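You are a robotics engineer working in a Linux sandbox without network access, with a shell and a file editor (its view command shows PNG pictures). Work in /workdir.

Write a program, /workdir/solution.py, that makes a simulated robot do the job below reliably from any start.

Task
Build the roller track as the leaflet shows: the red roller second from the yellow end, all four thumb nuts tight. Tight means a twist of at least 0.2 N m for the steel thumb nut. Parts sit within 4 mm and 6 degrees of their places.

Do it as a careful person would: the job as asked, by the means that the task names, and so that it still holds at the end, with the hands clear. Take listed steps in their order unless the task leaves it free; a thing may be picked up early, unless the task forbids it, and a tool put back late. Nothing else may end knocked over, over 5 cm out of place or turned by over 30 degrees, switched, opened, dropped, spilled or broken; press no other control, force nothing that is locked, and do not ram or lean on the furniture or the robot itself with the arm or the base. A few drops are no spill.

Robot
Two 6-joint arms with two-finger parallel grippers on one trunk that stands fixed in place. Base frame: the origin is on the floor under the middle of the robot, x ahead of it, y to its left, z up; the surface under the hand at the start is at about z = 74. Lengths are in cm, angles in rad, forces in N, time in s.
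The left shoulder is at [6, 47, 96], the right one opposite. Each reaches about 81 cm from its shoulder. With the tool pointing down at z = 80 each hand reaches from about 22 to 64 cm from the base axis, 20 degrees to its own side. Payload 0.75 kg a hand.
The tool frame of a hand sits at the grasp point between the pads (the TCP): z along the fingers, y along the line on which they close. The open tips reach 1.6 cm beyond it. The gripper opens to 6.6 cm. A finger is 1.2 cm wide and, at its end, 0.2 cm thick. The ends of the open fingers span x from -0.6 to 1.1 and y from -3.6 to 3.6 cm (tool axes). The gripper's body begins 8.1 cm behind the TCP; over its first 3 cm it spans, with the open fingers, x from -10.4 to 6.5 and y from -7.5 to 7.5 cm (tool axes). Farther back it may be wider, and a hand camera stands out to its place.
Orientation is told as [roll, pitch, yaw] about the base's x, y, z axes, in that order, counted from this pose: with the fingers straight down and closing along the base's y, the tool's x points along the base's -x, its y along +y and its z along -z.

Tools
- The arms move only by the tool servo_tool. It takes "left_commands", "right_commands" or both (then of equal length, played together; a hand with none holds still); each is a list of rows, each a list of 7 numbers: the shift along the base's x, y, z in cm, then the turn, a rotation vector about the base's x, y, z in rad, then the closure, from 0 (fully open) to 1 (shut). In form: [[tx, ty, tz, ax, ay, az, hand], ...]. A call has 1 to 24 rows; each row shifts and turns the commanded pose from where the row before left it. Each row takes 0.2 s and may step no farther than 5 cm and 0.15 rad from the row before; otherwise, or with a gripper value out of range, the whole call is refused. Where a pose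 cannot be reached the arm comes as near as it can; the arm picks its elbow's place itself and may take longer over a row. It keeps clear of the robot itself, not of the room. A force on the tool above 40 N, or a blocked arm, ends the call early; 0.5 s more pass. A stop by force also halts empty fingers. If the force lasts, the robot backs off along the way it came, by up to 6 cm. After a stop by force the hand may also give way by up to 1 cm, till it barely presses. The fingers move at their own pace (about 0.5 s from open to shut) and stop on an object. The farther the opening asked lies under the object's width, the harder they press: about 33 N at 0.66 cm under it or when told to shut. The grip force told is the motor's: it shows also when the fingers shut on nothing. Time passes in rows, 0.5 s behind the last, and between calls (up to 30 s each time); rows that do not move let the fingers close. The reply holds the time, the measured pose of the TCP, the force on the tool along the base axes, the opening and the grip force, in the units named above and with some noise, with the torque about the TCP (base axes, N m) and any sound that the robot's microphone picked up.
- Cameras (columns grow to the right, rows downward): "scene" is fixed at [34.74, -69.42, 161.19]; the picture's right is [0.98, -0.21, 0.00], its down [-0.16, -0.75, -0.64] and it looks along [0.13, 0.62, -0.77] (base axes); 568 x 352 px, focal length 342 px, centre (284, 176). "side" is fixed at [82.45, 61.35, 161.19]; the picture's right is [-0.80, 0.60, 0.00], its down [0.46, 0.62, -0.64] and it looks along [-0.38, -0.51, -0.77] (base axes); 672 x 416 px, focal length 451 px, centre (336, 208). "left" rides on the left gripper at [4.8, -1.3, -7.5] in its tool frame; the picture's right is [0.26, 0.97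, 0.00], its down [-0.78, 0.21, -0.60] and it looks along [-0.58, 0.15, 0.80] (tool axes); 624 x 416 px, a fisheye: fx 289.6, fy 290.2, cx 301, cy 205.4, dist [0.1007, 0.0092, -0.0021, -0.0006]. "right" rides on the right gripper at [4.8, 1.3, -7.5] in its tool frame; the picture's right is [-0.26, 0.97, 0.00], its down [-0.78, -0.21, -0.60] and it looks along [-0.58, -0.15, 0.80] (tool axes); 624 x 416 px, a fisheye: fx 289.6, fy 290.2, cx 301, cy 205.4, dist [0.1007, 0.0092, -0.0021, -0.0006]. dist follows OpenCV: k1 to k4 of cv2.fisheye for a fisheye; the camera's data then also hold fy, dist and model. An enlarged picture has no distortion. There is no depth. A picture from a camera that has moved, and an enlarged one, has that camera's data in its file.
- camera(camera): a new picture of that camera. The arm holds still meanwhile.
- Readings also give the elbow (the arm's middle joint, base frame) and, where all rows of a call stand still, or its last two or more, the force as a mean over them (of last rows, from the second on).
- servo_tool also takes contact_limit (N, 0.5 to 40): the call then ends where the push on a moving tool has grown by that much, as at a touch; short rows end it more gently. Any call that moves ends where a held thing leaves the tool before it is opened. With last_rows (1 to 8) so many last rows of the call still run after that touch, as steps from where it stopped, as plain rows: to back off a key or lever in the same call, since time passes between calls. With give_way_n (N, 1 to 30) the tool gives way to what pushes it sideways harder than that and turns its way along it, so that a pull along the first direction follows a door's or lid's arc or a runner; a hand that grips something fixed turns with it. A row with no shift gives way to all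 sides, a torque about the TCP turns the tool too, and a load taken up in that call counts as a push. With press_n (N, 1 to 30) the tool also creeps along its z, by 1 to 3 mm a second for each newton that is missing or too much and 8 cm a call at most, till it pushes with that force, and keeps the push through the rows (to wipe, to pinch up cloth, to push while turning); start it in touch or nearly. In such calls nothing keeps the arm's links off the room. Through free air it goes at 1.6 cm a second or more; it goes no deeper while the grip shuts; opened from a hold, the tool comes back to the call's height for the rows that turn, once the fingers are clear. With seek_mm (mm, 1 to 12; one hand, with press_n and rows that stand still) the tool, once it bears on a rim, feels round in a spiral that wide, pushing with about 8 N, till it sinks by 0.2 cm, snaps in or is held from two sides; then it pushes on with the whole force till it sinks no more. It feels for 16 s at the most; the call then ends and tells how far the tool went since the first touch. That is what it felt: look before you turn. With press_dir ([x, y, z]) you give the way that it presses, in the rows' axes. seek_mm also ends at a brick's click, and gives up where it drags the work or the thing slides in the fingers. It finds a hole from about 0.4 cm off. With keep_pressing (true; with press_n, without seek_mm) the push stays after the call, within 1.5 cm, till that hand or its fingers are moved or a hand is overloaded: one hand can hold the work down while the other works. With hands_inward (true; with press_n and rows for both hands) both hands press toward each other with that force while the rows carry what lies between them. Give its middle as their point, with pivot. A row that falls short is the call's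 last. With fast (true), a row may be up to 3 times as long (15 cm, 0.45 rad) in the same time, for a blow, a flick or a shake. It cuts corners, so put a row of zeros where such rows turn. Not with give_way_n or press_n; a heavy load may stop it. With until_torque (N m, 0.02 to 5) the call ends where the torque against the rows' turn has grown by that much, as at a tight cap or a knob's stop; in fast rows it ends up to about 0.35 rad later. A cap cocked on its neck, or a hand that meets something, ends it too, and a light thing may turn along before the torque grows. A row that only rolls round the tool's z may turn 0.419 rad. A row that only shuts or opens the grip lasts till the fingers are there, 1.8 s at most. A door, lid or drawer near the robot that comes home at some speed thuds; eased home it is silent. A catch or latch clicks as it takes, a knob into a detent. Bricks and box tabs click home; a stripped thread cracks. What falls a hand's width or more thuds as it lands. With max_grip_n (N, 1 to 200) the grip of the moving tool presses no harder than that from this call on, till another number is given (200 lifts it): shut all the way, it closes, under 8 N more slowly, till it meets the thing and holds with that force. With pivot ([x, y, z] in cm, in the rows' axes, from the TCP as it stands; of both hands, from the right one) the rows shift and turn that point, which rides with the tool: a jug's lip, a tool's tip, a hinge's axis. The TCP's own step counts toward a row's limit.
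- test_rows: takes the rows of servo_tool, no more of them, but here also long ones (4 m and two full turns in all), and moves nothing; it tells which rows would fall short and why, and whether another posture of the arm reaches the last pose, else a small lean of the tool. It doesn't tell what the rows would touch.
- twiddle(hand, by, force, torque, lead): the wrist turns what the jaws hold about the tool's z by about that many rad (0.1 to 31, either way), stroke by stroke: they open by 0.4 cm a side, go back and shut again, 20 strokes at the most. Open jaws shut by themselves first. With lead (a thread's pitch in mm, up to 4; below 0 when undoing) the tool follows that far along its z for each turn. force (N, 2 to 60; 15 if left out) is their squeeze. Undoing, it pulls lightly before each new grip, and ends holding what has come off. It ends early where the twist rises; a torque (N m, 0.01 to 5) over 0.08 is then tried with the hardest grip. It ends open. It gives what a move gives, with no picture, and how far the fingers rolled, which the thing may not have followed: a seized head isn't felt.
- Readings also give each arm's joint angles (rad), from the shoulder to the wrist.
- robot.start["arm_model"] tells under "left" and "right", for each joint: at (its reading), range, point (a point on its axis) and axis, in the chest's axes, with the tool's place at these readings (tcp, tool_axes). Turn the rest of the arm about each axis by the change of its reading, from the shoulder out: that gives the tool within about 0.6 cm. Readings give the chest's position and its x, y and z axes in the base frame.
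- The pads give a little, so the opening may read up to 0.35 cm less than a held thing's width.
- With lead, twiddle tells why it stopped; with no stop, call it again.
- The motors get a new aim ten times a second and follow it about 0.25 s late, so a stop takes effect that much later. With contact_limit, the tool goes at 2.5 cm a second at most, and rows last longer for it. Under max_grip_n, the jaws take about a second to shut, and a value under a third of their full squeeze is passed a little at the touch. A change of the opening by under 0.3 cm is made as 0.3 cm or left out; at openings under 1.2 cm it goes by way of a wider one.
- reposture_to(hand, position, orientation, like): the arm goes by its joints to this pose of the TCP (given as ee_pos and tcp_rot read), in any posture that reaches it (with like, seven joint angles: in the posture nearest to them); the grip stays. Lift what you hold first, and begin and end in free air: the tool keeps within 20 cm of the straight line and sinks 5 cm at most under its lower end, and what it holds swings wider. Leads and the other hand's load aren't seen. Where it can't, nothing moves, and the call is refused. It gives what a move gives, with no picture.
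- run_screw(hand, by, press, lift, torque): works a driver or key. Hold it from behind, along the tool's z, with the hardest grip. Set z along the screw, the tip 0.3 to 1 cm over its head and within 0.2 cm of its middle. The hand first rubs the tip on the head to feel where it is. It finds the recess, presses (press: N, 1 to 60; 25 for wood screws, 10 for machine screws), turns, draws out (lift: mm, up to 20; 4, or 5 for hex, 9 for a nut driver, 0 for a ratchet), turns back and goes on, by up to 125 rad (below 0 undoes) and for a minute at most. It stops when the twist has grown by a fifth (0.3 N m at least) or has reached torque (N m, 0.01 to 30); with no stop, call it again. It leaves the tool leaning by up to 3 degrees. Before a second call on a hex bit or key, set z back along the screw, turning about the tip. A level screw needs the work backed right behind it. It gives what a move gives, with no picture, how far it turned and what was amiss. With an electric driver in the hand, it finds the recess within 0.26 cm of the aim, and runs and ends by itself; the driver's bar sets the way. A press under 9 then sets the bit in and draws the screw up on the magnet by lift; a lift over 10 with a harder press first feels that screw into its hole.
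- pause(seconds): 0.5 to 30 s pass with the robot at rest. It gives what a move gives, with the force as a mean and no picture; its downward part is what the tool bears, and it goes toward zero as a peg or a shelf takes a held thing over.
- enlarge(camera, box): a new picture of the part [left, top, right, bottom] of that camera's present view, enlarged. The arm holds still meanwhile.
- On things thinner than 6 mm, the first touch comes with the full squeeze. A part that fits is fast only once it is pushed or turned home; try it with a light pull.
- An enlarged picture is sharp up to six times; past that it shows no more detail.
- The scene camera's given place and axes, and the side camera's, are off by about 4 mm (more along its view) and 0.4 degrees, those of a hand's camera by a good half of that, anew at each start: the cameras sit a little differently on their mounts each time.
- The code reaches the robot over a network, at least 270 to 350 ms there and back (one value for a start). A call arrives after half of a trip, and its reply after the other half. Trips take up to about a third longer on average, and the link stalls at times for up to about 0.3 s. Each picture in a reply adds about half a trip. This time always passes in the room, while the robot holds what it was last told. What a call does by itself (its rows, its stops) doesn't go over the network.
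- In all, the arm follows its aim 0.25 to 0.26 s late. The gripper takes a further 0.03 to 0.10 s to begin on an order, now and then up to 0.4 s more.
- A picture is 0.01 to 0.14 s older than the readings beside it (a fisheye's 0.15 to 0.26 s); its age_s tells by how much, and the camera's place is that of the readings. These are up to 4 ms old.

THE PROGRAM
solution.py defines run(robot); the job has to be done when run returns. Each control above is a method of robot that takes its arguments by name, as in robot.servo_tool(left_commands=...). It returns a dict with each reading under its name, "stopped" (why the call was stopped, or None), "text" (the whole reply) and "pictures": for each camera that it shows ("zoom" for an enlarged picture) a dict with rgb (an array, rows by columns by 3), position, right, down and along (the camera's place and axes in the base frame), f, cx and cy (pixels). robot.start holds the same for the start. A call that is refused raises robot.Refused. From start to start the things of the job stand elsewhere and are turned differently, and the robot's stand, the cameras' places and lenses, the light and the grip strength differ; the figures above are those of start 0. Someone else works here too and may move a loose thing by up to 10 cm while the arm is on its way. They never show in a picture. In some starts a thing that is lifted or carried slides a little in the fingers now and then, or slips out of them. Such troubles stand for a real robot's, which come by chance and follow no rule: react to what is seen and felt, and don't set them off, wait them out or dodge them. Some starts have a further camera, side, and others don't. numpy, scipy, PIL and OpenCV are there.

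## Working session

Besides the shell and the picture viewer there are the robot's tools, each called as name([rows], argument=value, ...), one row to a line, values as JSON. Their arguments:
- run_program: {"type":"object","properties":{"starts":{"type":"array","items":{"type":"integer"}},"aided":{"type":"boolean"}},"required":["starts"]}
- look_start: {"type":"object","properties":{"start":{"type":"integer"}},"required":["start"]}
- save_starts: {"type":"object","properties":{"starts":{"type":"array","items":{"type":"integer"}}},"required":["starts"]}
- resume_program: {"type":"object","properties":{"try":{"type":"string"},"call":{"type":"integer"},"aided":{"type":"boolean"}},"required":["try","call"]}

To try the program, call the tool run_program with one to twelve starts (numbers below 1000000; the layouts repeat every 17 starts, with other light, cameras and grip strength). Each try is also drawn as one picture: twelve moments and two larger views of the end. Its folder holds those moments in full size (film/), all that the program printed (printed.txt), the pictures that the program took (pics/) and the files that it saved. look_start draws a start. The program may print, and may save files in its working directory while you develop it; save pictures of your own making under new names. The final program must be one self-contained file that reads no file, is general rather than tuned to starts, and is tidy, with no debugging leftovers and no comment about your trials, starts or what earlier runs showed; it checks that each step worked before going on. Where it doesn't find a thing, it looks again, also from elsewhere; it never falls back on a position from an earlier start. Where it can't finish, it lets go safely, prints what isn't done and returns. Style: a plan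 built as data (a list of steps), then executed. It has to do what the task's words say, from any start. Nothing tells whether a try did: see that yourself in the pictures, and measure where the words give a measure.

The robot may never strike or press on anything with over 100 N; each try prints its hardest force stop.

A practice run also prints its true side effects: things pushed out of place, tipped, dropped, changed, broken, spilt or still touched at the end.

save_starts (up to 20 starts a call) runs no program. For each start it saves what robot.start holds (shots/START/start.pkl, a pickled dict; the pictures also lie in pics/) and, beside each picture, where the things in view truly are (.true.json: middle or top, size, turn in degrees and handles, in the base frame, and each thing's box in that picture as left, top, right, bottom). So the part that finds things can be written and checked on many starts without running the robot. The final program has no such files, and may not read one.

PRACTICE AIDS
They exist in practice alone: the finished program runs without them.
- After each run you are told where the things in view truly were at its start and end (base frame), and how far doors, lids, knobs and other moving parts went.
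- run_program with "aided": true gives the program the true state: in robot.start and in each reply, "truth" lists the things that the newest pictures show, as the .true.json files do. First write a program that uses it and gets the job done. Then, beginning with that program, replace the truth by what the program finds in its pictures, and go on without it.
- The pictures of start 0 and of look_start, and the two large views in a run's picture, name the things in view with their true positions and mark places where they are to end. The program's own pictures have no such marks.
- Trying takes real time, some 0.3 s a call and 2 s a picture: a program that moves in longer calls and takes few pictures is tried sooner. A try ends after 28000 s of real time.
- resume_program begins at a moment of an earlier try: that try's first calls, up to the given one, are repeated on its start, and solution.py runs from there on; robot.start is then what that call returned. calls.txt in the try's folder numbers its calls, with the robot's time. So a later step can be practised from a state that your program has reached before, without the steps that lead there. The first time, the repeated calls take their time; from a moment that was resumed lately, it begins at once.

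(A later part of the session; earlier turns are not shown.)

```bash
cd /workdir/dev && cat src/e_bench* src/e_overview*
```

```text
# ---------------------------------------------------------------- the table and what lies on it

CELL, CORNER, GRID = 0.25, np.array([14.0, -72.0]), (260, 576)
CLEARANCE = 1.8
CELL_PLACES = np.stack(np.meshgrid(*[np.arange(count) * CELL for count in GRID], indexing="ij"), axis=-1) + CORNER


@dataclass(eq=False)
class Part:
    kind: Kind
    seat: np.ndarray            # its place in the frame's axes
    placed: np.ndarray = None   # where it lies, once it has been found
    held: np.ndarray = None     # its pose in the tool's axes, while it is in a hand
    holder: Arm = None          # the arm that last took it
    taken: np.ndarray = None    # the tool's pose when it did
    opening: float = None       # what the opening read then
    mounted: bool = False
    tight: bool = False


def misplacement(kind, placed, wanted):
    """How far a part lies from a place, and by what angle; turns that leave it as it is do not count."""
    axes = (0, 2) if kind.round_about is None else (kind.round_about,)
    return np.linalg.norm((placed - wanted)[:3, 3]), \
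        max(np.linalg.norm(np.cross(placed[:3, axis], wanted[:3, axis])) for axis in axes)


def cell_values(grid, points):
    cells = np.clip(np.round((points[..., :2] - CORNER) / CELL).astype(int), 0, np.subtract(GRID, 1))
    return grid[cells[..., 0], cells[..., 1]]


def footprint(placed, length, width):
    corners = np.array([(1, 1, 0), (1, -1, 0), (-1, -1, 0), (-1, 1, 0)]) * (length / 2, width / 2, 0)
    return carry(placed, corners)[:, :2]


def paint(grid, corners, value):
    cells = np.round((corners - CORNER)[:, ::-1] / CELL * 16).astype(np.int32)
    cv2.fillConvexPoly(grid, cv2.convexHull(cells), value, shift=4)


def distances(taken):
    return cv2.distanceTransform((taken == 0).astype(np.uint8), cv2.DIST_L2, 5) * CELL


def grown(mask, margin):
    return distances(mask) <= margin


def hand_points(opening):
    """Points on the underside of the fingers and of the gripper's body, in the tool's axes."""
    rise, along, out = (axis.ravel() for axis in np.meshgrid(np.linspace(0, 6.5, 14), np.linspace(-1, 1, 5), (0, 1)))
    finger = np.stack([0.28 + along * (0.6 + 0.28 * rise), opening / 2 + out * (0.2 + 0.37 * rise), FINGERTIP - rise], 1)
    body = np.stack(np.meshgrid(np.arange(-10.5, 7, 0.7), np.arange(-7.7, 8, 0.7), -7.3), axis=-1).reshape(-1, 3)
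    return np.concatenate([finger, finger * (1, -1, 1), body])


@dataclass
class Hold:
    """A way to carry a part: the tool's poses where it takes the part and where it leaves it."""
    cost: float
    hand: str
    take: np.ndarray
    leave: np.ndarray


class Bench:
    """What is known of the table: its extent, what stands fixed on it, the frame and the parts."""

    def __init__(self, calibration):
        self.calibration = calibration
        self.parts = [Part(kind, seat) for kind, seats in LEAFLET.items() for seat in seats]
        self.table = np.zeros(GRID, np.uint8)
        self.ground = np.full(GRID, TABLE, np.float32)
        self.lane = np.zeros(GRID, np.uint8)
        self.way = None

    def lying(self, but=None):
        return [part for part in self.parts if part is not but and part.held is None and self.place_of(part) is not None]

    def loose(self, kind):
        return [part for part in self.parts if part.kind is kind and not part.mounted]

    def map_ground(self, bare, dark):
        """Notes what is neither bare table, nor the frame, nor a part: the roller rests and the leaflet."""
        movable, near = np.zeros(GRID, np.uint8), np.zeros(GRID, np.uint8)
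        paint(movable, footprint(self.calibration.frame(), 2 * FRAME_LENGTH, 2 * FRAME_OUTER), 1)
        for part in self.lying():
            on_rest = part.kind.round_about == 0 and not part.mounted and np.mean(cell_values(
                dark, carry(part.placed, np.array([(x, y, 0) for x in (-3, 0, 3) for y in (-2.3, 2.3)])))) > 0.4
            paint(near if on_rest else movable, footprint(self.place_of(part), *part.kind.size[:2]), 1)
        rests = cv2.morphologyEx(((dark | near) & ~grown(movable, 0.3)).astype(np.uint8), cv2.MORPH_OPEN, np.ones((13, 13)))
        taken = (~bare & ~grown(movable, 2.5) | grown(rests, 0.2)).astype(np.uint8)
        taken = cv2.morphologyEx(taken, cv2.MORPH_OPEN, np.ones((5, 5))) > 0
        leaning = np.where(grown(rests, 4) | grown(movable, 4), 0, 1.7 * (CELL_PLACES[..., 0] - 64))
        self.ground = (TABLE + (taken | (self.table == 0)) * np.maximum(leaning, 0.7)).astype(np.float32)

    def seat_of(self, part):
        """Where a part rests on the frame; a nut that has not been screwed down rests on top of the thread."""
        return shifted(self.calibration.frame() @ part.seat, (part.kind is NUT and not part.tight) * THREAD * Z)

    def place_of(self, part):
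        return self.seat_of(part) if part.mounted else part.placed

    def heights(self, without=None):
        """How high things stand on each cell."""
        frame, grid = self.calibration.frame(), np.full(GRID, TABLE, np.float32)
        blocks = [(TABLE + WALL_TOP, footprint(frame @ pose(side * STUD_Y * Y), 34, 2.3)) for side in (-1, 1)]
        blocks += [(TABLE + PIN_TOP, footprint(frame @ pose((x, y, 0)), 1, 1))
                   for x in (-BAR_X, BAR_X) for y in (-PIN_Y, PIN_Y)]
        blocks += [(TABLE + BAR_TOP, footprint(frame @ pose(x * X), 2.4, 15)) for x in (-BAR_X, BAR_X)]
        blocks += [(TABLE + STUD_TOP, footprint(frame @ pose((x, y, 0)), 0.9, 0.9))
                   for x in (-STUD_X, STUD_X) for y in (-STUD_Y, STUD_Y)]
        for part in self.lying(without):
            placed, (length, width, height) = self.place_of(part), part.kind.size
            tiers = ((0.1, 0.95, 0.85), (0.35, 0.65, 0.85), (0.5, 0.3, 0.85), (0.12, 0.25, 1)) \
                if part.kind.round_about == 0 else ((0.5, 1, 1),)
            blocks += [(placed[2, 3] + up * height, footprint(placed, long * length, wide * width))
                       for up, wide, long in tiers]
        for height, corners in sorted(blocks, key=lambda block: block[0]):
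            paint(grid, corners, height)
        return np.maximum(grid, self.ground * self.table)

    def tool_cost(self, hand, tool, heights, points):
        """How awkward a pose is for an arm; infinite if it, or the way down to it, is out of reach."""
        joints = np.array([self.calibration.joints(hand, shifted(tool, rise * Z)) for rise in (0, 4)])
        wrist = tool[:3, 3] - HAND_LENGTH * tool[:3, 2]
        if np.any(joints < JOINT_LOW) or np.any(joints > JOINT_HIGH) or (wrist[0] < 20 and abs(wrist[1]) < 27):
            return np.inf
        points = carry(tool, points)
        overlap = max(0.0, np.max(cell_values(heights, points) - points[:, 2]))
        return 2 * max(0.0, 0.75 - joints[:, 2].min()) + 0.05 * joints[0, 5] ** 2 + 3 * overlap

    def best_tool(self, hand, kind, placed, grip, heights, points):
        """The least awkward pose of the tool, with its cost, that has this grip on a part that lies so."""
        tools = [(placed @ spin @ grip, lean) for spin, lean in kind.spins()]
        return min(((self.tool_cost(hand, tool, heights, points) + 4 * lean ** 2, tool) for tool, lean in tools),
                   key=lambda option: option[0])

    def hold(self, hand, part, start, target, mounting=False):
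        """The best way for a hand to carry a part from one place to another; None if there is none."""
        kind, best, heights = part.kind, None, self.heights(part)
        points = hand_points(kind.size[1] + 1.2), hand_points(kind.size[1] + 0.4)
        steps = 0 if mounting and kind is NUT else 3 if mounting else 5
        for tilt in sorted(np.arange(-steps, steps + 1) * 0.12, key=abs):
            cost, tools = 6 * tilt ** 2, []
            for placed, finger_points in zip((start, target), points):
                if cost < (best.cost if best else 8):
                    extra, tool = self.best_tool(hand, kind, kind.upright(placed), kind.grip(tilt), heights, finger_points)
                    cost, tools = cost + extra, tools + [tool]
            if cost < (best.cost if best else 8):
                best = Hold(cost, hand, *tools)
        return best

    def best_hold(self, part, start, target, mounting=False):
        holds = [self.hold(hand, part, start, target, mounting) for hand in HANDS]
        return min(filter(None, holds), key=lambda hold: hold.cost, default=None)

    def turning_hold(self, part, yaw, angle):
        """The best way to lift a tipped part and lay it down turned toward upright, or else where it can be turned."""
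        kind, heights, holds = part.kind, self.heights(part), []
        points = hand_points(np.ptp(kind.hull() @ rotation(np.multiply(angle, kind.tip_axis))[1]) + 1.0)
        grips, turns = kind.tipped_grips(angle), yaw + np.arange(12) * np.pi / 6

        def options(hand, spots, turns, angle):
            """For each way to lie and each grip: the tool's pose and its cost; and whether the part has room there."""
            places = [kind.tipped(*spot[:2, 3], turn, angle) for spot in spots for turn in turns]
            tools = np.array([[placed @ grip for grip, _ in grips] for placed in places])
            costs = np.array([[self.tool_cost(hand, tool, heights, points) for tool in row] for row in tools])
            free = [cell_values(heights, carry(placed, kind.hull() * 1.3)).max() < TABLE + 0.1 for placed in places]
            return tools, costs + [(lean - 0.65) ** 2 / 2 for _, lean in grips], np.where(free, 0, np.inf)[:, None]

        for hand in HANDS:
            spots = [part.placed] + self.spots(part, (hand,), 50, False)[6:]
            takes, taking, _ = options(hand, spots[:1], turns if angle == np.pi else [yaw], angle)
            turned, turning, turned_room = options(hand, spots, turns, max(angle - (1.35 if kind is NUT else 1.0), 0))
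            moved, moving, moved_room = options(hand, spots, turns, angle)
            onward = 3 + np.min(moving + np.min(turning + turned_room, axis=0), axis=1, keepdims=True)
            leaves, leaving = np.r_[turned, moved], np.r_[turning + turned_room, moving + moved_room + onward]
            takes = takes[taking.argmin(axis=0), np.arange(len(grips))]
            swing, travel = (np.linalg.norm((leaves - takes)[..., :2, axis], axis=-1) for axis in (int(kind is NUT), 3))
            costs = taking.min(axis=0) + leaving + 0.02 * travel + 0.01 * kind.size[0] * swing
            best = np.unravel_index(costs.argmin(), costs.shape)
            holds.append(Hold(costs[best], hand, takes[best[1]], leaves[best]))
        return min((hold for hold in holds if hold.cost < 12), key=lambda hold: hold.cost, default=None)

    def low_way(self, arm, part, goal):
        """Poses along the lowest arc on which a held part clears all things, and would not fall off the table."""
        hull = carry(part.held, part.kind.hull())
        sway = np.abs(hull[:, :1]) * (0, 0.06, 0.085)
        points = np.r_[hand_points(arm.opening), hull + sway, hull + sway * (1, -1, 1)]
        heights = cv2.dilate(self.heights(), cv2.getStructuringElement(cv2.MORPH_ELLIPSE, (15, 15)))
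        inland, lever, ways = distances(self.table == 0), max(14, np.abs(points[:, 0]).max()), []
        for bulge in (0, -4, 4, -8, 8, -13, 13):
            tools = [arm.tool] + arm.arc(arm.tool, goal, 2.0, lever, bulge)
            needed = np.array([tool[2, 3] + CLEARANCE + np.max(cell_values(heights, moved) - moved[:, 2])
                               for tool in tools for moved in [carry(tool, points)]])
            rows = np.arange(len(tools))
            levels = np.max(needed - 2.0 * np.maximum(np.abs(rows[:, None] - rows) - 1, 0), axis=1)
            tools = [shifted(tool, (level - tool[2, 3]) * Z) for tool, level in zip(tools, levels)]
            places = np.array([(tool @ part.held)[:3, 3] for tool in tools])
            cramped = np.maximum(0, 24 - np.linalg.norm(places[:, :2] - SHOULDER[arm.hand][:2], axis=1))
            ways.append((np.sum(places[:, 2] - TABLE + 2 * np.maximum(0, 9 - cell_values(inland, places)) + 20 * cramped)
                         + 3 * np.sum(cell_values(heights, places) - TABLE), tools))
        return min(ways, key=lambda way: way[0])[1]

    def in_lane(self, part, placed):
        points = carry(placed, np.linspace(-0.5, 0.5, 20)[:, None] * (part.kind.size[0] - part.kind.size[1]) * X)
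        return cell_values(distances(self.lane), points).min() < part.kind.size[1] / 2 + 1.0

    def spots(self, part, hands, reach, off_lane):
        """Free places for a part, the best first, that lie within the reach of these hands."""
        length, width, height = part.kind.size
        taken = np.uint8(np.maximum(self.heights(part), self.ground) > TABLE + 0.1)
        for other in self.lying(part):
            if other.kind.round_about == 0 and not other.mounted:
                paint(taken, footprint(other.placed, other.kind.size[0] + 1, other.kind.size[1] + 2.5), 1)
        room = distances(taken)
        lane_room = distances(self.lane) if off_lane else np.full(GRID, 99.0)
        x, y, yaw = (axis.ravel() for axis in np.meshgrid(np.arange(24, 60, 1.5), np.arange(-60, 61, 1.5),
                                                          np.arange(12 if length > width else 1) * np.pi / 12))
        middles = np.stack([x, y], axis=1)
        along = np.linspace(-0.5, 0.5, int(length))[:, None] * (length - width)
        points = middles[:, None] + along * np.stack([np.cos(yaw), np.sin(yaw)], axis=1)[:, None]
        gaps = cell_values(room, points) - width / 2
        pinched = np.abs(along[:, 0]) < part.kind.offset + 2.5
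        spans = np.array([np.linalg.norm(middles - SHOULDER[hand][:2], axis=1) for hand in hands])
        usable = (gaps.min(axis=1) > 1.0) & (gaps[:, pinched].min(axis=1) > 1.6) & (spans.max(axis=0) < reach) \
            & (spans.min(axis=0) > 24) & (cell_values(lane_room, points).min(axis=1) > width / 2 + 2.3)
        cost = 0.02 * np.linalg.norm(middles - part.placed[:2, 3], axis=1) + 0.3 * np.maximum(spans.max(axis=0) - 54, 0) \
            - 0.5 * np.minimum(gaps.min(axis=1), 2.5) - 0.5 * np.minimum(gaps[:, pinched].min(axis=1), 3.5) \
            - 0.08 * np.minimum(cell_values(distances(self.table == 0), middles), 12)
        order = [index for index in np.argsort(np.where(usable, cost, np.inf))[:40] if usable[index]]
        return [flat(x[index], y[index], yaw[index], TABLE + height / 2) for index in order[:6] + order[6::6]]

    def plan_drag(self):
        """Finds where upright hands reach all four studs, and a way there that passes the roller rests."""
        start = self.calibration.frame()
        fixed = ((self.ground > TABLE) & (distances(self.table == 0) > 1.5) | ~grown(self.table, 3)).astype(np.uint8)
        room, overhang = distances(fixed), distances(self.table)
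        corners = np.c_[footprint(np.eye(4), 2 * FRAME_LENGTH, 2 * FRAME_OUTER), np.zeros(4)]
        rim = np.linspace(corners, np.roll(corners, 1, axis=0), 40).reshape(-1, 3)
        needed = min(0.9, cell_values(room, carry(start, rim)).min() - 0.2)
        square = np.pi / 2 * np.sign(heading(start))
        options = []
        for x, y, yaw in itertools.product(np.arange(31, 43, 0.5), np.arange(-8, 9), np.linspace(-0.18, 0.18, 7)):
            place = flat(x, y, square + yaw)
            studs = carry(place, corners * (STUD_X / FRAME_LENGTH, STUD_Y / FRAME_OUTER, 0))[:, None, :2]
            span = np.linalg.norm(studs - [SHOULDER[hand][:2] for hand in HANDS], axis=2).min(axis=1).max()
            gap = cell_values(room, carry(place, rim)).min()
            if gap > needed:
                options.append((max(span - 55, 0) ** 2 + 0.05 * (y - 0.5) ** 2 + 40 * yaw ** 2 - min(gap, 4) / 2
                                + 3 * cell_values(overhang, carry(place, corners * 1.1)).max(), place))
        for _, place in sorted(options, key=lambda option: option[0]):
            for share in (0, 0.4, 0.7, 1):
                via = shifted(start, share * (place[0, 3] - start[0, 3]) * X)
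                way = [between(*ends, part) for ends in ((start, via), (via, place)) for part in np.linspace(0, 1, 12)]
                if min(cell_values(room, carry(placed, rim)).min() for placed in way) > min(needed, 0.8):
                    self.lane[:] = 0
                    for placed in way:
                        paint(self.lane, carry(placed, corners)[:, :2], 1)
                    self.way = [start, via, place] if share else [start, place]
                    return
        raise Trouble("there is no room to draw the frame nearer")

    def frame_is_near(self):
        if self.way is None or self.lane.any():
            return False
        return any(part.mounted for part in self.parts) or np.linalg.norm((self.calibration.frame() - self.way[-1])[:2, 3]) < 2

    def target(self, part):
        """Where a part belongs once the frame has been drawn nearer."""
        return (self.way[-1] if self.lane.any() else self.calibration.frame()) @ part.seat

    def ready_cost(self, part, placed):
        """How awkward it is to mount a part straight from a place; infinite if it lies in the frame's way."""
        hold = None if self.in_lane(part, placed) else self.best_hold(part, placed, self.target(part), mounting=True)
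        return hold.cost if hold else np.inf

    def next_spot(self, part):
        """Where to lay a part that is not ready: a place to mount it from, or else one where both hands reach."""
        mounter = self.best_hold(part, self.target(part), self.target(part), mounting=True)
        if mounter is None:
            raise Trouble(f"the place of the {part.kind.name} is out of reach")

        def taking_cost(placed):
            hold = self.hold(mounter.hand, part, placed, placed)
            return hold.cost if hold else np.inf

        options, now = [], taking_cost(part.placed)
        for hands, reach, off_lane in ((("left",), 57, True), (("right",), 57, True), (HANDS, 58, True),
                                       (HANDS, 58, False), (HANDS, 66, False)):
            for spot in self.spots(part, hands, reach, off_lane):
                first = self.best_hold(part, part.placed, spot)
                if first:
                    relay = taking_cost(spot)
                    onward = min(self.ready_cost(part, spot), 2.0 + relay if relay < now - 1.0 else np.inf)
                    options.append((first.cost + onward, spot))
        return min(options, key=lambda option: option[0], default=(np.inf, None))


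# ---------------------------------------------------------------- finding things

# Blueness and greenness: of the table under white light, and of each colour counted from the table's.
TABLE_TONE = np.array([-0.3, 0.06])
TONES = {"table": (0, 0), "grey": (0.29, -0.05), "red": (-0.53, -0.42), "yellow": (-0.66, 0.31), "blue": (0.92, -0.12)}


def box(length, width, x=0.0, y=0.0):
    return lambda along, across: (np.abs(along - x) < length / 2) & (np.abs(np.abs(across) - y) < width / 2)


def band(length, width, inner, outer):
    """The strip round a bar with round ends, between two distances from it."""
    def inside(along, across):
        gap = np.hypot(np.maximum(np.abs(along) - (length - width) / 2, 0), across) - width / 2
        return (gap > inner) & (gap < outer)
    return inside


def match_template(layers, span, yaws, stride=1):
    """For each cell, the best sum over the layers of their mean under their pattern, and the yaw that gives it."""
    offsets = np.arange(-int(span / CELL / stride), int(span / CELL / stride) + 1) * CELL * stride
    x, y = np.meshgrid(offsets, offsets, indexing="ij")
    scores = []
    for yaw in yaws:
        axes = x * np.cos(yaw) + y * np.sin(yaw), y * np.cos(yaw) - x * np.sin(yaw)
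        scores.append(sum(cv2.filter2D(layer[::stride, ::stride], -1, np.float32(inside(*axes) / inside(*axes).sum()),
                                       borderType=cv2.BORDER_CONSTANT) for layer, inside in layers))
    return np.max(scores, axis=0), yaws[np.argmax(scores, axis=0)]


class View:
    """A picture, sorted by colour and laid flat over the table's cells, but for those that a screen hides."""

    def __init__(self, picture, camera, screen=None, screen_place=np.eye(4)):
        self.picture, self.camera, self.layouts = picture, camera, {}
        self.screen, self.screen_view = screen or Shape(), inverse(screen_place)
        red, green, blue = np.moveaxis(np.log(picture.rgb + 4), -1, 0)
        tones, table = np.stack([blue - red, green - (red + blue) / 2], axis=-1), TABLE_TONE
        rows, columns, weights = self.layout(TABLE)
        middle = (weights > 0) & (np.abs(CELL_PLACES - (45, 0)) < (18, 52)).all(axis=-1)
        samples = tones[rows[middle], columns[middle]]
        for radius in (0.22, 0.1, 0.06):
            table = np.median(np.r_[[table], samples[np.linalg.norm(samples - table, axis=1) < radius]], axis=0)
        gaps = np.stack([np.linalg.norm((tones - table - tone) * (1, 1.5), axis=-1) for tone in TONES.values()])
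        self.masks = {name: (gaps.argmin(axis=0) == index) & (gaps[index] < (0.12 if name == "table" else 0.45))
                      for index, name in enumerate(TONES)}
        bare = np.float32(self.masks["table"] & (picture.blind == 0)) + 1e-4
        brightness = green - cv2.blur(green * bare, (71, 71)) / cv2.blur(bare, (71, 71))
        self.masks["light"] = self.masks["grey"] & (brightness > -0.3)
        self.masks["dark"] = self.masks["grey"] & (brightness < -0.18)

    def layout(self, height):
        """The pixel of each cell at a height, and how well the cell is seen."""
        if height not in self.layouts:
            cells = np.dstack([CELL_PLACES, np.full(GRID, height)])
            points = carry(inverse(self.camera), cells)
            pixels = self.picture.project(points)
            hidden = self.screen.hides(carry(self.screen_view, cells.reshape(-1, 3)), (self.screen_view @ self.camera)[:3, 3])
            steepness = (self.camera[2, 3] - height) / np.linalg.norm(points, axis=-1)
            weights = (self.picture.shows(pixels) & ~hidden.reshape(GRID)) * steepness ** 10
            columns, rows = np.moveaxis(np.clip(pixels.round(), 0, self.picture.size - 1).astype(np.int16), -1, 0)
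            self.layouts = {height: (rows, columns, np.float32(weights))}
        return self.layouts[height]

    def flat(self, colour, height):
        rows, columns, weights = self.layout(height)
        return self.masks[colour][rows, columns] * weights, weights

    def frame_guess(self):
        """The likeliest place of the frame in this one picture, and its score."""
        def evidence(colour, height):
            shown, weights = self.flat(colour, TABLE + height)
            return np.float32(2 * (shown > 0) - 1.0) * (weights > 0.01)

        layers = [(2 * evidence("grey", WALL_TOP), box(2 * FRAME_LENGTH, 2.3, y=STUD_Y)),
                  (evidence("yellow", BAR_TOP), box(2.4, 2 * FRAME_INNER, BAR_X)),
                  (evidence("grey", BAR_TOP), box(2.4, 2 * FRAME_INNER, -BAR_X)),
                  (evidence("table", 0) * 2, box(24, 8))]
        scores, yaws = match_template(layers, 20, np.arange(72) * np.pi / 36, 3)
        best = np.unravel_index(scores.argmax(), scores.shape)
        return scores[best] / 6, flat(*CELL_PLACES[::3, ::3][best], yaws[best])


class Overview:
    """Several views taken together."""

    def __init__(self, views):
        self.views = views

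    def share(self, colour, height):
        """For each cell at a height, the share of the views that show this colour there."""
        shown, weights = np.sum([view.flat(colour, height) for view in self.views], axis=0)
        return shown / (weights + 1e-6)

    def bare(self):
        """The cells where any view shows the table itself, and the whole extent of the table."""
        bare = np.any([view.flat("table", TABLE)[0] > 0.002 for view in self.views], axis=0)
        sure = cv2.morphologyEx(np.uint8(self.share("table", TABLE) > 0.5), cv2.MORPH_OPEN, np.ones((9, 9)))
        labels, extent = cv2.connectedComponents(sure)[1], np.zeros(GRID, np.uint8)
        areas = np.bincount(labels[np.abs(CELL_PLACES[..., 1]) < 45]) * CELL ** 2
        ahead = np.isin(labels, np.flatnonzero(areas > 200)) & (labels > 0)
        if not ahead.any():
            raise Trouble("the table is not seen")
        paint(extent, CELL_PLACES[ahead], 1)
        return bare, extent

    def candidates(self, kind):
        """For each cell, how well a part of this kind with its middle there suits the colours, and its yaw."""
        length, width, height = kind.size
        if kind.round_about == 0:
            core = self.share(kind.colour, TABLE + 2.4)
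            layers = [(core, box(12.6, 2.0)), (-core, band(13.2, 3, 0.4, 1.2))]
        else:
            core, table = (self.share(colour, TABLE + height) for colour in (kind.colour, "table"))
            around = table - 1 if kind.colour in ("grey", "dark") else -0.4 * core
            layers = [(core, band(length, width, -2, -0.2)), (around, band(length, width, 0.5, 1.2))]
        count = 1 if kind is NUT else 2 * round(length) + 12
        return match_template(layers, length / 2 + 1.5, np.arange(count) * np.pi / count)
```

```bash
cd /workdir/dev && cat src/f_watch*
```

```text
# ---------------------------------------------------------------- looking

EMPTY_HEIGHT = 86.5
FRAME_SEEN = 0.52
# Poses of the left hand (x, y, z, pitch) from which it sees its half of the table; the right hand's are mirrored.
OUTER_VIEWS = ((30, 44, 104, 0.35), (40, 44, 104, 0.1), (52, 44, 102, -0.05))
INNER_VIEWS = ((44, 13, 101, -0.2), (36, 12, 103, 0.05), (30, 12, 104, 0.3))
# Poses from the frame's middle (x, y, z, yaw) that show the errors of the wrist.
FRAME_VIEWS = ((-8, 18, 16, -1.57), (-6, 8, 16, 1.3))


class Watcher:
    """Keeps the calibration and the bench up to date from the pictures of the hand cameras."""

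    def __init__(self, robot):
        self.rig = Rig(robot)
        self.calibration = self.rig.calibration
        self.bench = Bench(self.calibration)
        self.calibrated = False
        self.unsure = None      # the part that may or may not be in its seat
        self.doubts = []        # the places where a part did not look right

    def camera(self, picture):
        return self.calibration.camera(picture.hand, picture.joints)

    def obstacles(self, picture, but):
        """The shapes that may hide something, with their poses in the camera's axes."""
        view, hand_view = inverse(self.camera(picture)), inverse(self.calibration.mount(picture.hand))
        return [(part.kind.shape, view @ self.bench.place_of(part)) for part in self.bench.lying(but)] \
            + [(part.kind.shape, hand_view @ part.held) for part in self.bench.parts if part.held is not None]

    def see_frame(self, picture, least=60):
        """Fits the frame, with the bars on it, and corrects the calibration by it.

        Gives the share of its edges that showed, or None if too little of it is in view.
        """
        def locate():
            return inverse(self.camera(picture)) @ self.calibration.frame()

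        shape = frame_shape()
        for part in self.bench.parts:
            if part.mounted and part.kind.round_about is None:
                shape.include(part.kind.shape, part.seat)
        obstacles, guess = self.obstacles(picture, None), locate()
        if len(Outline(picture, shape, guess, obstacles).points) < least:
            return None
        looseness = self.calibration.looseness(locate) + spread(0.06, 0.004, inverse(guess))
        fit = search_shape(picture, shape, guess, looseness, obstacles)
        if fit.count and fit.quality < 0.7:
            fit = max(fit, search_shape(picture, shape, fit.placed, looseness, obstacles), key=lambda each: each.quality)
        if fit.count and fit.quality < FRAME_SEEN:
            nudged = search_shape(picture, shape, guess, looseness + spread(0.25, 0.012, inverse(guess)), obstacles)
            if nudged.quality > max(fit.quality + 0.2, FRAME_SEEN):
                fit = nudged
                self.calibration.loosen_frame(0.25, 0.012)
        report("  frame", picture.hand, "q %.2f n %d" % (fit.quality, fit.count), to_twist(inverse(guess) @ fit.placed) * (10, 10, 10, 1e3, 1e3, 1e3))
        picture.fits.append((shape, fit.placed, obstacles))
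        if fit.quality >= FRAME_SEEN and fit.count >= 0.8 * least:
            self.calibration.observe(locate, fit)
        return fit.quality

    def check_frame(self, picture):
        """Tells whether the picture confirms the frame's place; raises Trouble if it speaks against it."""
        quality = self.see_frame(picture)
        if quality is not None and quality < 0.3:
            raise Trouble("the frame is not where it was")
        return quality is not None and quality >= FRAME_SEEN

    def see_part(self, picture, part, guess, least=0.5, shift=0.5, rise=0.12):
        """Where a part lies that is thought to be near a pose; None if it is not seen there."""
        kind, camera = part.kind, self.camera(picture)
        guess = inverse(camera) @ guess
        looseness = spread((shift, shift, 0.3 if kind.round_about == 0 else rise),
                           (0.008, 0.008, 0.001 if kind is NUT else 0.05))
        obstacles = self.obstacles(picture, part) + [(frame_shape(), inverse(camera) @ self.calibration.frame())]
        fit = search_shape(picture, kind.shape, guess, looseness, obstacles)
        report("  part", kind.name, "q %.2f n %d" % (fit.quality, fit.count), to_twist(inverse(guess) @ fit.placed) * (10, 10, 10, 1e3, 1e3, 1e3))
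        picture.fits.append((kind.shape, fit.placed, obstacles))
        return kind.upright(camera @ fit.placed) if fit.quality >= least and fit.count >= 30 else None

    @staticmethod
    def holes_shown(picture, kind, placed):
        """The share of the rims of a part's holes that show where they belong; the pose is in the camera's axes."""
        holes = Shape()
        holes.edges = kind.shape.edges[kind.shape.holes]
        outline = Outline(picture, holes, placed, ())
        if len(outline.points) < 8:
            return float(kind.round_about == 0)
        offsets, found = outline.match(2)
        return np.mean(found & (np.abs(offsets) < 1.5))

    def stands_upright(self, picture, kind, placed):
        """Tells whether a part that is seen at a pose shows its holes there, and a nut its smooth face."""
        placed = inverse(self.camera(picture)) @ placed
        holes = self.holes_shown(picture, kind, placed)
        report("  holes %.2f" % holes)
        if kind is not NUT:
            return holes > 0.7
        upright, flipped = (search_shape(picture, kind.shape, placed @ pose(axes=rotation(angle * Y)),
                                         spread((0.3, 0.3, 0.1), 0.005), enough=0.9).quality for angle in (0, np.pi))
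        return holes > 0.93 and upright > flipped + 0.3

    def is_seated(self, pictures, part, least=0.38):
        """Tells whether one of the clearest pictures shows a part in its seat."""
        kind, seat = part.kind, self.bench.seat_of(part)
        run = THREAD * (kind is NUT and not part.tight)
        for picture in sorted(pictures, key=lambda picture: -self.clearness(picture, kind, seat))[:3]:
            seen = self.see_part(picture, part, shifted(seat, -run / 3 * Z), least, 0.3, 0.2 + run / 6)
            if seen is not None:
                shift, turn = misplacement(kind, seen, shifted(seat, np.clip(seen[2, 3] - seat[2, 3], -run, 0) * Z))
                report("   seated", kind.name, "%.2f %.3f" % (shift, turn))
                if shift < 0.4 and turn < 0.1:
                    return True
        return False

    def look_round(self, hand, place):
        """Pictures of a place from several sides."""
        arm, pictures = self.rig.arms[hand], []
        self.park(self.rig.arms[OTHER[hand]])
        outward = np.arctan2(*(place - SHOULDER[hand])[1::-1])
        for yaw in outward + np.array([-2.4, -0.8, 0.8, 2.4]):
            tool = upright_tool(place + (0, 0, 0), yaw)
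            tool = shifted(tool, 3 * tool[:3, 0])
            pictures.append(self.look_from(arm, shifted(tool, self.clear_rise(tool, 5.5) * Z), 0))
        return pictures

    def clear_rise(self, tool, least):
        """How high above a pose the wide open hand clears all things."""
        points = carry(tool, hand_points(FULL_OPENING + 1))
        return max(least, np.max(cell_values(self.bench.heights(), points) - points[:, 2]) + 1.0)

    def examine(self, part, hand):
        """Finds out how a part lies; gives its yaw and the angle by which it is tipped."""
        pictures = self.look_round(hand, part.placed[:3, 3])
        return self.judge(part, pictures)

    def judge(self, part, pictures):
        kind, views = part.kind, [inverse(self.camera(picture)) for picture in pictures]
        options = []
        for angle in kind.tip_angles:
            yaws = np.arange(12) * np.pi / 6 if kind is NUT and 0 < angle < np.pi else [heading(part.placed)]
            for yaw, (picture, view) in itertools.product(yaws, zip(pictures, views)):
                guess = kind.tipped(*part.placed[:2, 3], yaw, angle)
                level = inverse(guess) @ flat(*guess[:2, 3], yaw, guess[2, 3])
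                looseness = spread((0.6, 0.6, 0.12), (0.01, 0.01, 0.2 if len(yaws) > 1 else 0.03), level)
                fit = search_shape(picture, kind.shape, view @ guess, looseness, draws=800, tries=2)
                options.append((fit.quality, angle, inverse(view) @ fit.placed))
        scored = []
        for _, angle, placed in sorted(options, key=lambda option: -option[0])[:30]:
            fits = [fit_shape(picture, kind.shape, view @ placed, spread(0.1, 0.03), (3, 2, 1.5))
                    for picture, view in zip(pictures, views)]
            holes = max(self.holes_shown(picture, kind, fit.placed) for picture, fit in zip(pictures, fits))
            scored.append((np.mean([fit.quality for fit in fits]) - 0.4 * (angle == 0) * (1 - holes), angle, placed))
        quality, angle, placed = max(scored, key=lambda option: option[0])
        report("  examine", kind.name, ["%.2f" % max([q for q, b, _ in scored if a == b], default=0) for a in kind.tip_angles])
        if quality < (0.4 if kind is NUT else 0.58):
            raise Trouble(f"the {kind.name} is not where it was")
        yaw = heading(placed @ pose(axes=rotation(np.multiply(-angle, kind.tip_axis))))
        part.placed = kind.tipped(*placed[:2, 3], yaw, angle)
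        return yaw, angle

    def see_held(self, picture, part):
        """Fits the part in the hand, where it may have slid or swung between the pads, and notes how it sits there."""
        kind, mount, best = part.kind, self.calibration.mount(picture.hand), None
        shape, picture = (nut_face(), picture.unmasked()) if kind is NUT else (kind.shape, picture)
        tries = [(0.0, (0.3, 0.1, 0.25), 0.06), (0.0, (1.0, 0.1, 0.5), 0.25)]
        tries += [(swing, (0.2, 0.1, 0.2), 0.15) for swing in (0.3, -0.3, 0.6, -0.6) if kind is NUT]
        for swing, shifts, turn in tries:
            if best is None or best.quality < 0.65:
                held = pose(PAD, rotation(swing * Y)) @ shifted(part.held, -PAD)
                looseness = spread(shifts, (0.01, turn, 0.02), inverse(held) @ pose(PAD))
                fit = search_shape(picture, shape, inverse(mount) @ held, looseness)
                best = fit if best is None or fit.quality > best.quality + 0.12 else best
        report("  held", kind.name, "q %.2f n %d" % (best.quality, best.count), to_twist(pose(-PAD) @ mount @ best.placed @ inverse(part.held) @ pose(PAD)) * (10, 10, 10, 1e3, 1e3, 1e3), (mount @ best.placed)[:3, 3], "holes %.2f" % self.holes_shown(picture, kind, best.placed))
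        picture.fits.append((shape, best.placed, ()))
        if best.quality < 0.45 or best.count < 15:
            raise Trouble(f"the {kind.name} is not seen in the hand")
        part.held = mount @ best.placed

    def park(self, arm):
        rest = upright_tool((30, 44 * SIDE[arm.hand], 102))
        if (arm.tool[1, 3] * SIDE[arm.hand] < 41) or arm.tool[2, 3] < 98 or arm.tool[0, 3] > 35:
            arm.follow(arm.route(rest, EMPTY_HEIGHT, 4.8))

    def look_from(self, arm, tool, height=90):
        arm.order_opening(FULL_OPENING)
        arm.follow(arm.route(leaned(arm.hand, tool), max(height, EMPTY_HEIGHT), 4.8))
        return arm.look()

    def find_frame(self, pictures):
        """Follows the frame in these pictures, or else searches each of them for it."""
        def shown(picture):
            placed = inverse(self.camera(picture)) @ self.calibration.frame()
            return len(Outline(picture, frame_shape(), placed, ()).points)

        def seen(picture):
            return (self.see_frame(picture, 200) or 0) >= FRAME_SEEN

        first = None
        if self.calibrated:
            self.calibration.loosen_frame(0.2, 0.01)
            first = next(filter(seen, sorted(pictures, key=shown, reverse=True)[:2]), None)
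        if first is None:
            guesses = [(*View(picture, self.camera(picture)).frame_guess(), picture) for picture in pictures]
            for score, placed, picture in sorted(guesses, key=lambda guess: -guess[0])[:4]:
                report("  guess", picture.hand, "%.2f" % score, placed[:2, 3], round(np.degrees(heading(placed))))
                self.calibration.put_frame(placed, 1.5, 0.04)
                if seen(picture):
                    first = picture
                    break
            else:
                raise Trouble("the frame is not found")
        for picture in sorted(pictures, key=shown, reverse=True):
            if picture is not first:
                self.see_frame(picture, 200)

    def find_parts(self, overview, kind, free, pictures, trust):
        """Gives each loose part of a kind a place where one is seen; the leftmost goes to the leftmost seat.

        Colours alone count where they score above `trust`, since a part that has fallen may lie in any way.
        """
        def accept(guess, least):
            picture = max(pictures, key=lambda picture: self.clearness(picture, kind, guess))
            placed = self.see_part(picture, parts[0], guess, least)
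            if placed is not None:
                places.append(placed)
                paint(scores, footprint(placed, 1.3 * length + 1, width + 1.6), 0)
                paint(free, footprint(placed, length + 1, width + 1.6), 0)
            return placed is not None

        parts = sorted(self.bench.loose(kind), key=lambda part: self.bench.seat_of(part)[1, 3])
        if not parts:
            return
        (length, width, height), places, doubtful = kind.size, [], []
        (scores, yaws), earlier = overview.candidates(kind), [part.placed for part in parts if part.placed is not None]
        for part in parts:
            part.placed = None
        for _ in range(len(parts) + 8):
            if len(places) < len(parts):
                best = np.unravel_index(np.argmax(scores * free), GRID)
                guess = flat(*CELL_PLACES[best], yaws[best], TABLE + (1.9 if kind.round_about == 0 else height / 2))
                report("  candidate", kind.name, "%.2f" % scores[best], guess[:2, 3])
                if not accept(guess, max(0.5, 1.27 - scores[best])):
                    doubtful += [guess] * int(scores[best] > trust)
                    paint(scores, footprint(guess, 1.3 * length, width + 1), 0)
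        for guess in earlier:
            if len(places) + len(doubtful) < len(parts) and cell_values(free, guess[:3, 3]):
                report("  earlier", kind.name, guess[:2, 3])
                accept(guess, 0.65)
        for part, placed in zip(parts, sorted((places + doubtful)[:len(parts)], key=lambda placed: placed[1, 3])):
            part.placed = placed

    def clearness(self, picture, kind, placed):
        in_camera = inverse(self.camera(picture)) @ placed
        rim = carry(in_camera, np.c_[footprint(np.eye(4), *kind.size[:2]), np.zeros(4)])
        shown = picture.shows(picture.project(np.linspace(rim[:2], rim[2:], 9)), 8)
        return shown.mean() ** 2 / np.linalg.norm(in_camera[:3, 3])

    def take_stock(self, pictures, trust):
        bench, frame, screen = self.bench, self.calibration.frame(), Shape()
        if self.unsure and not self.unsure.mounted:
            self.unsure.mounted = self.is_seated(pictures, self.unsure, 0.5)
        top = STUD_TOP if any(part.mounted for part in bench.parts) else WALL_TOP + 0.2
        screen.boxes.append(((-FRAME_LENGTH - 0.2, -FRAME_OUTER - 0.2, 0), (FRAME_LENGTH + 0.2, FRAME_OUTER + 0.2, top)))
        overview = Overview([View(picture, self.camera(picture), screen, frame) for picture in pictures])
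        bare, bench.table = overview.bare()
        free = bench.table.copy()
        paint(free, footprint(frame, 2 * FRAME_LENGTH + 1.5, 2 * FRAME_OUTER + 1.5), 0)
        for kind in (RAIL, END_STOP, RED_ROLLER, PLAIN_ROLLER, ENTRY_BLOCK, NUT):
            self.find_parts(overview, kind, free, pictures, trust)
        bench.map_ground(bare, overview.share("dark", TABLE + 0.7) > 0.5)

    def survey(self):
        """Looks over the whole table with both hands, and again from other places while anything is missing."""
        pictures = []
        for arm in self.rig.arms.values():
            arm.fix_command()
        for shift, trust in ((0, 0.88), (5, 0.55)):
            for hand, arm in self.rig.arms.items():
                self.park(self.rig.arms[OTHER[hand]])
                pictures += [self.look_from(arm, upright_tool((x + shift / 2, (y + shift) * SIDE[hand], z - shift),
                                                              (shift / 10 - 0.26) * SIDE[hand], pitch))
                             for x, y, z, pitch in (OUTER_VIEWS + INNER_VIEWS)[::int(SIDE[hand])]]
            self.find_frame(pictures[-12:])
            if not self.calibrated:
                for picture in self.frame_views(FRAME_VIEWS):
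                    self.see_frame(picture)
                self.calibrated = True
            self.take_stock(pictures, trust)
            missing = [part.kind.name for part in self.bench.parts if self.bench.place_of(part) is None]
            if not missing:
                return
        raise Trouble("not found: " + ", ".join(missing))

    def frame_views(self, views):
        for hand, arm in reversed(self.rig.arms.items()):
            self.park(self.rig.arms[OTHER[hand]])
            for x, y, z, yaw in views:
                place = self.calibration.frame()[:3, 3] + (x, y * SIDE[hand], z)
                yield self.look_from(arm, upright_tool(place, yaw * SIDE[hand]))
```

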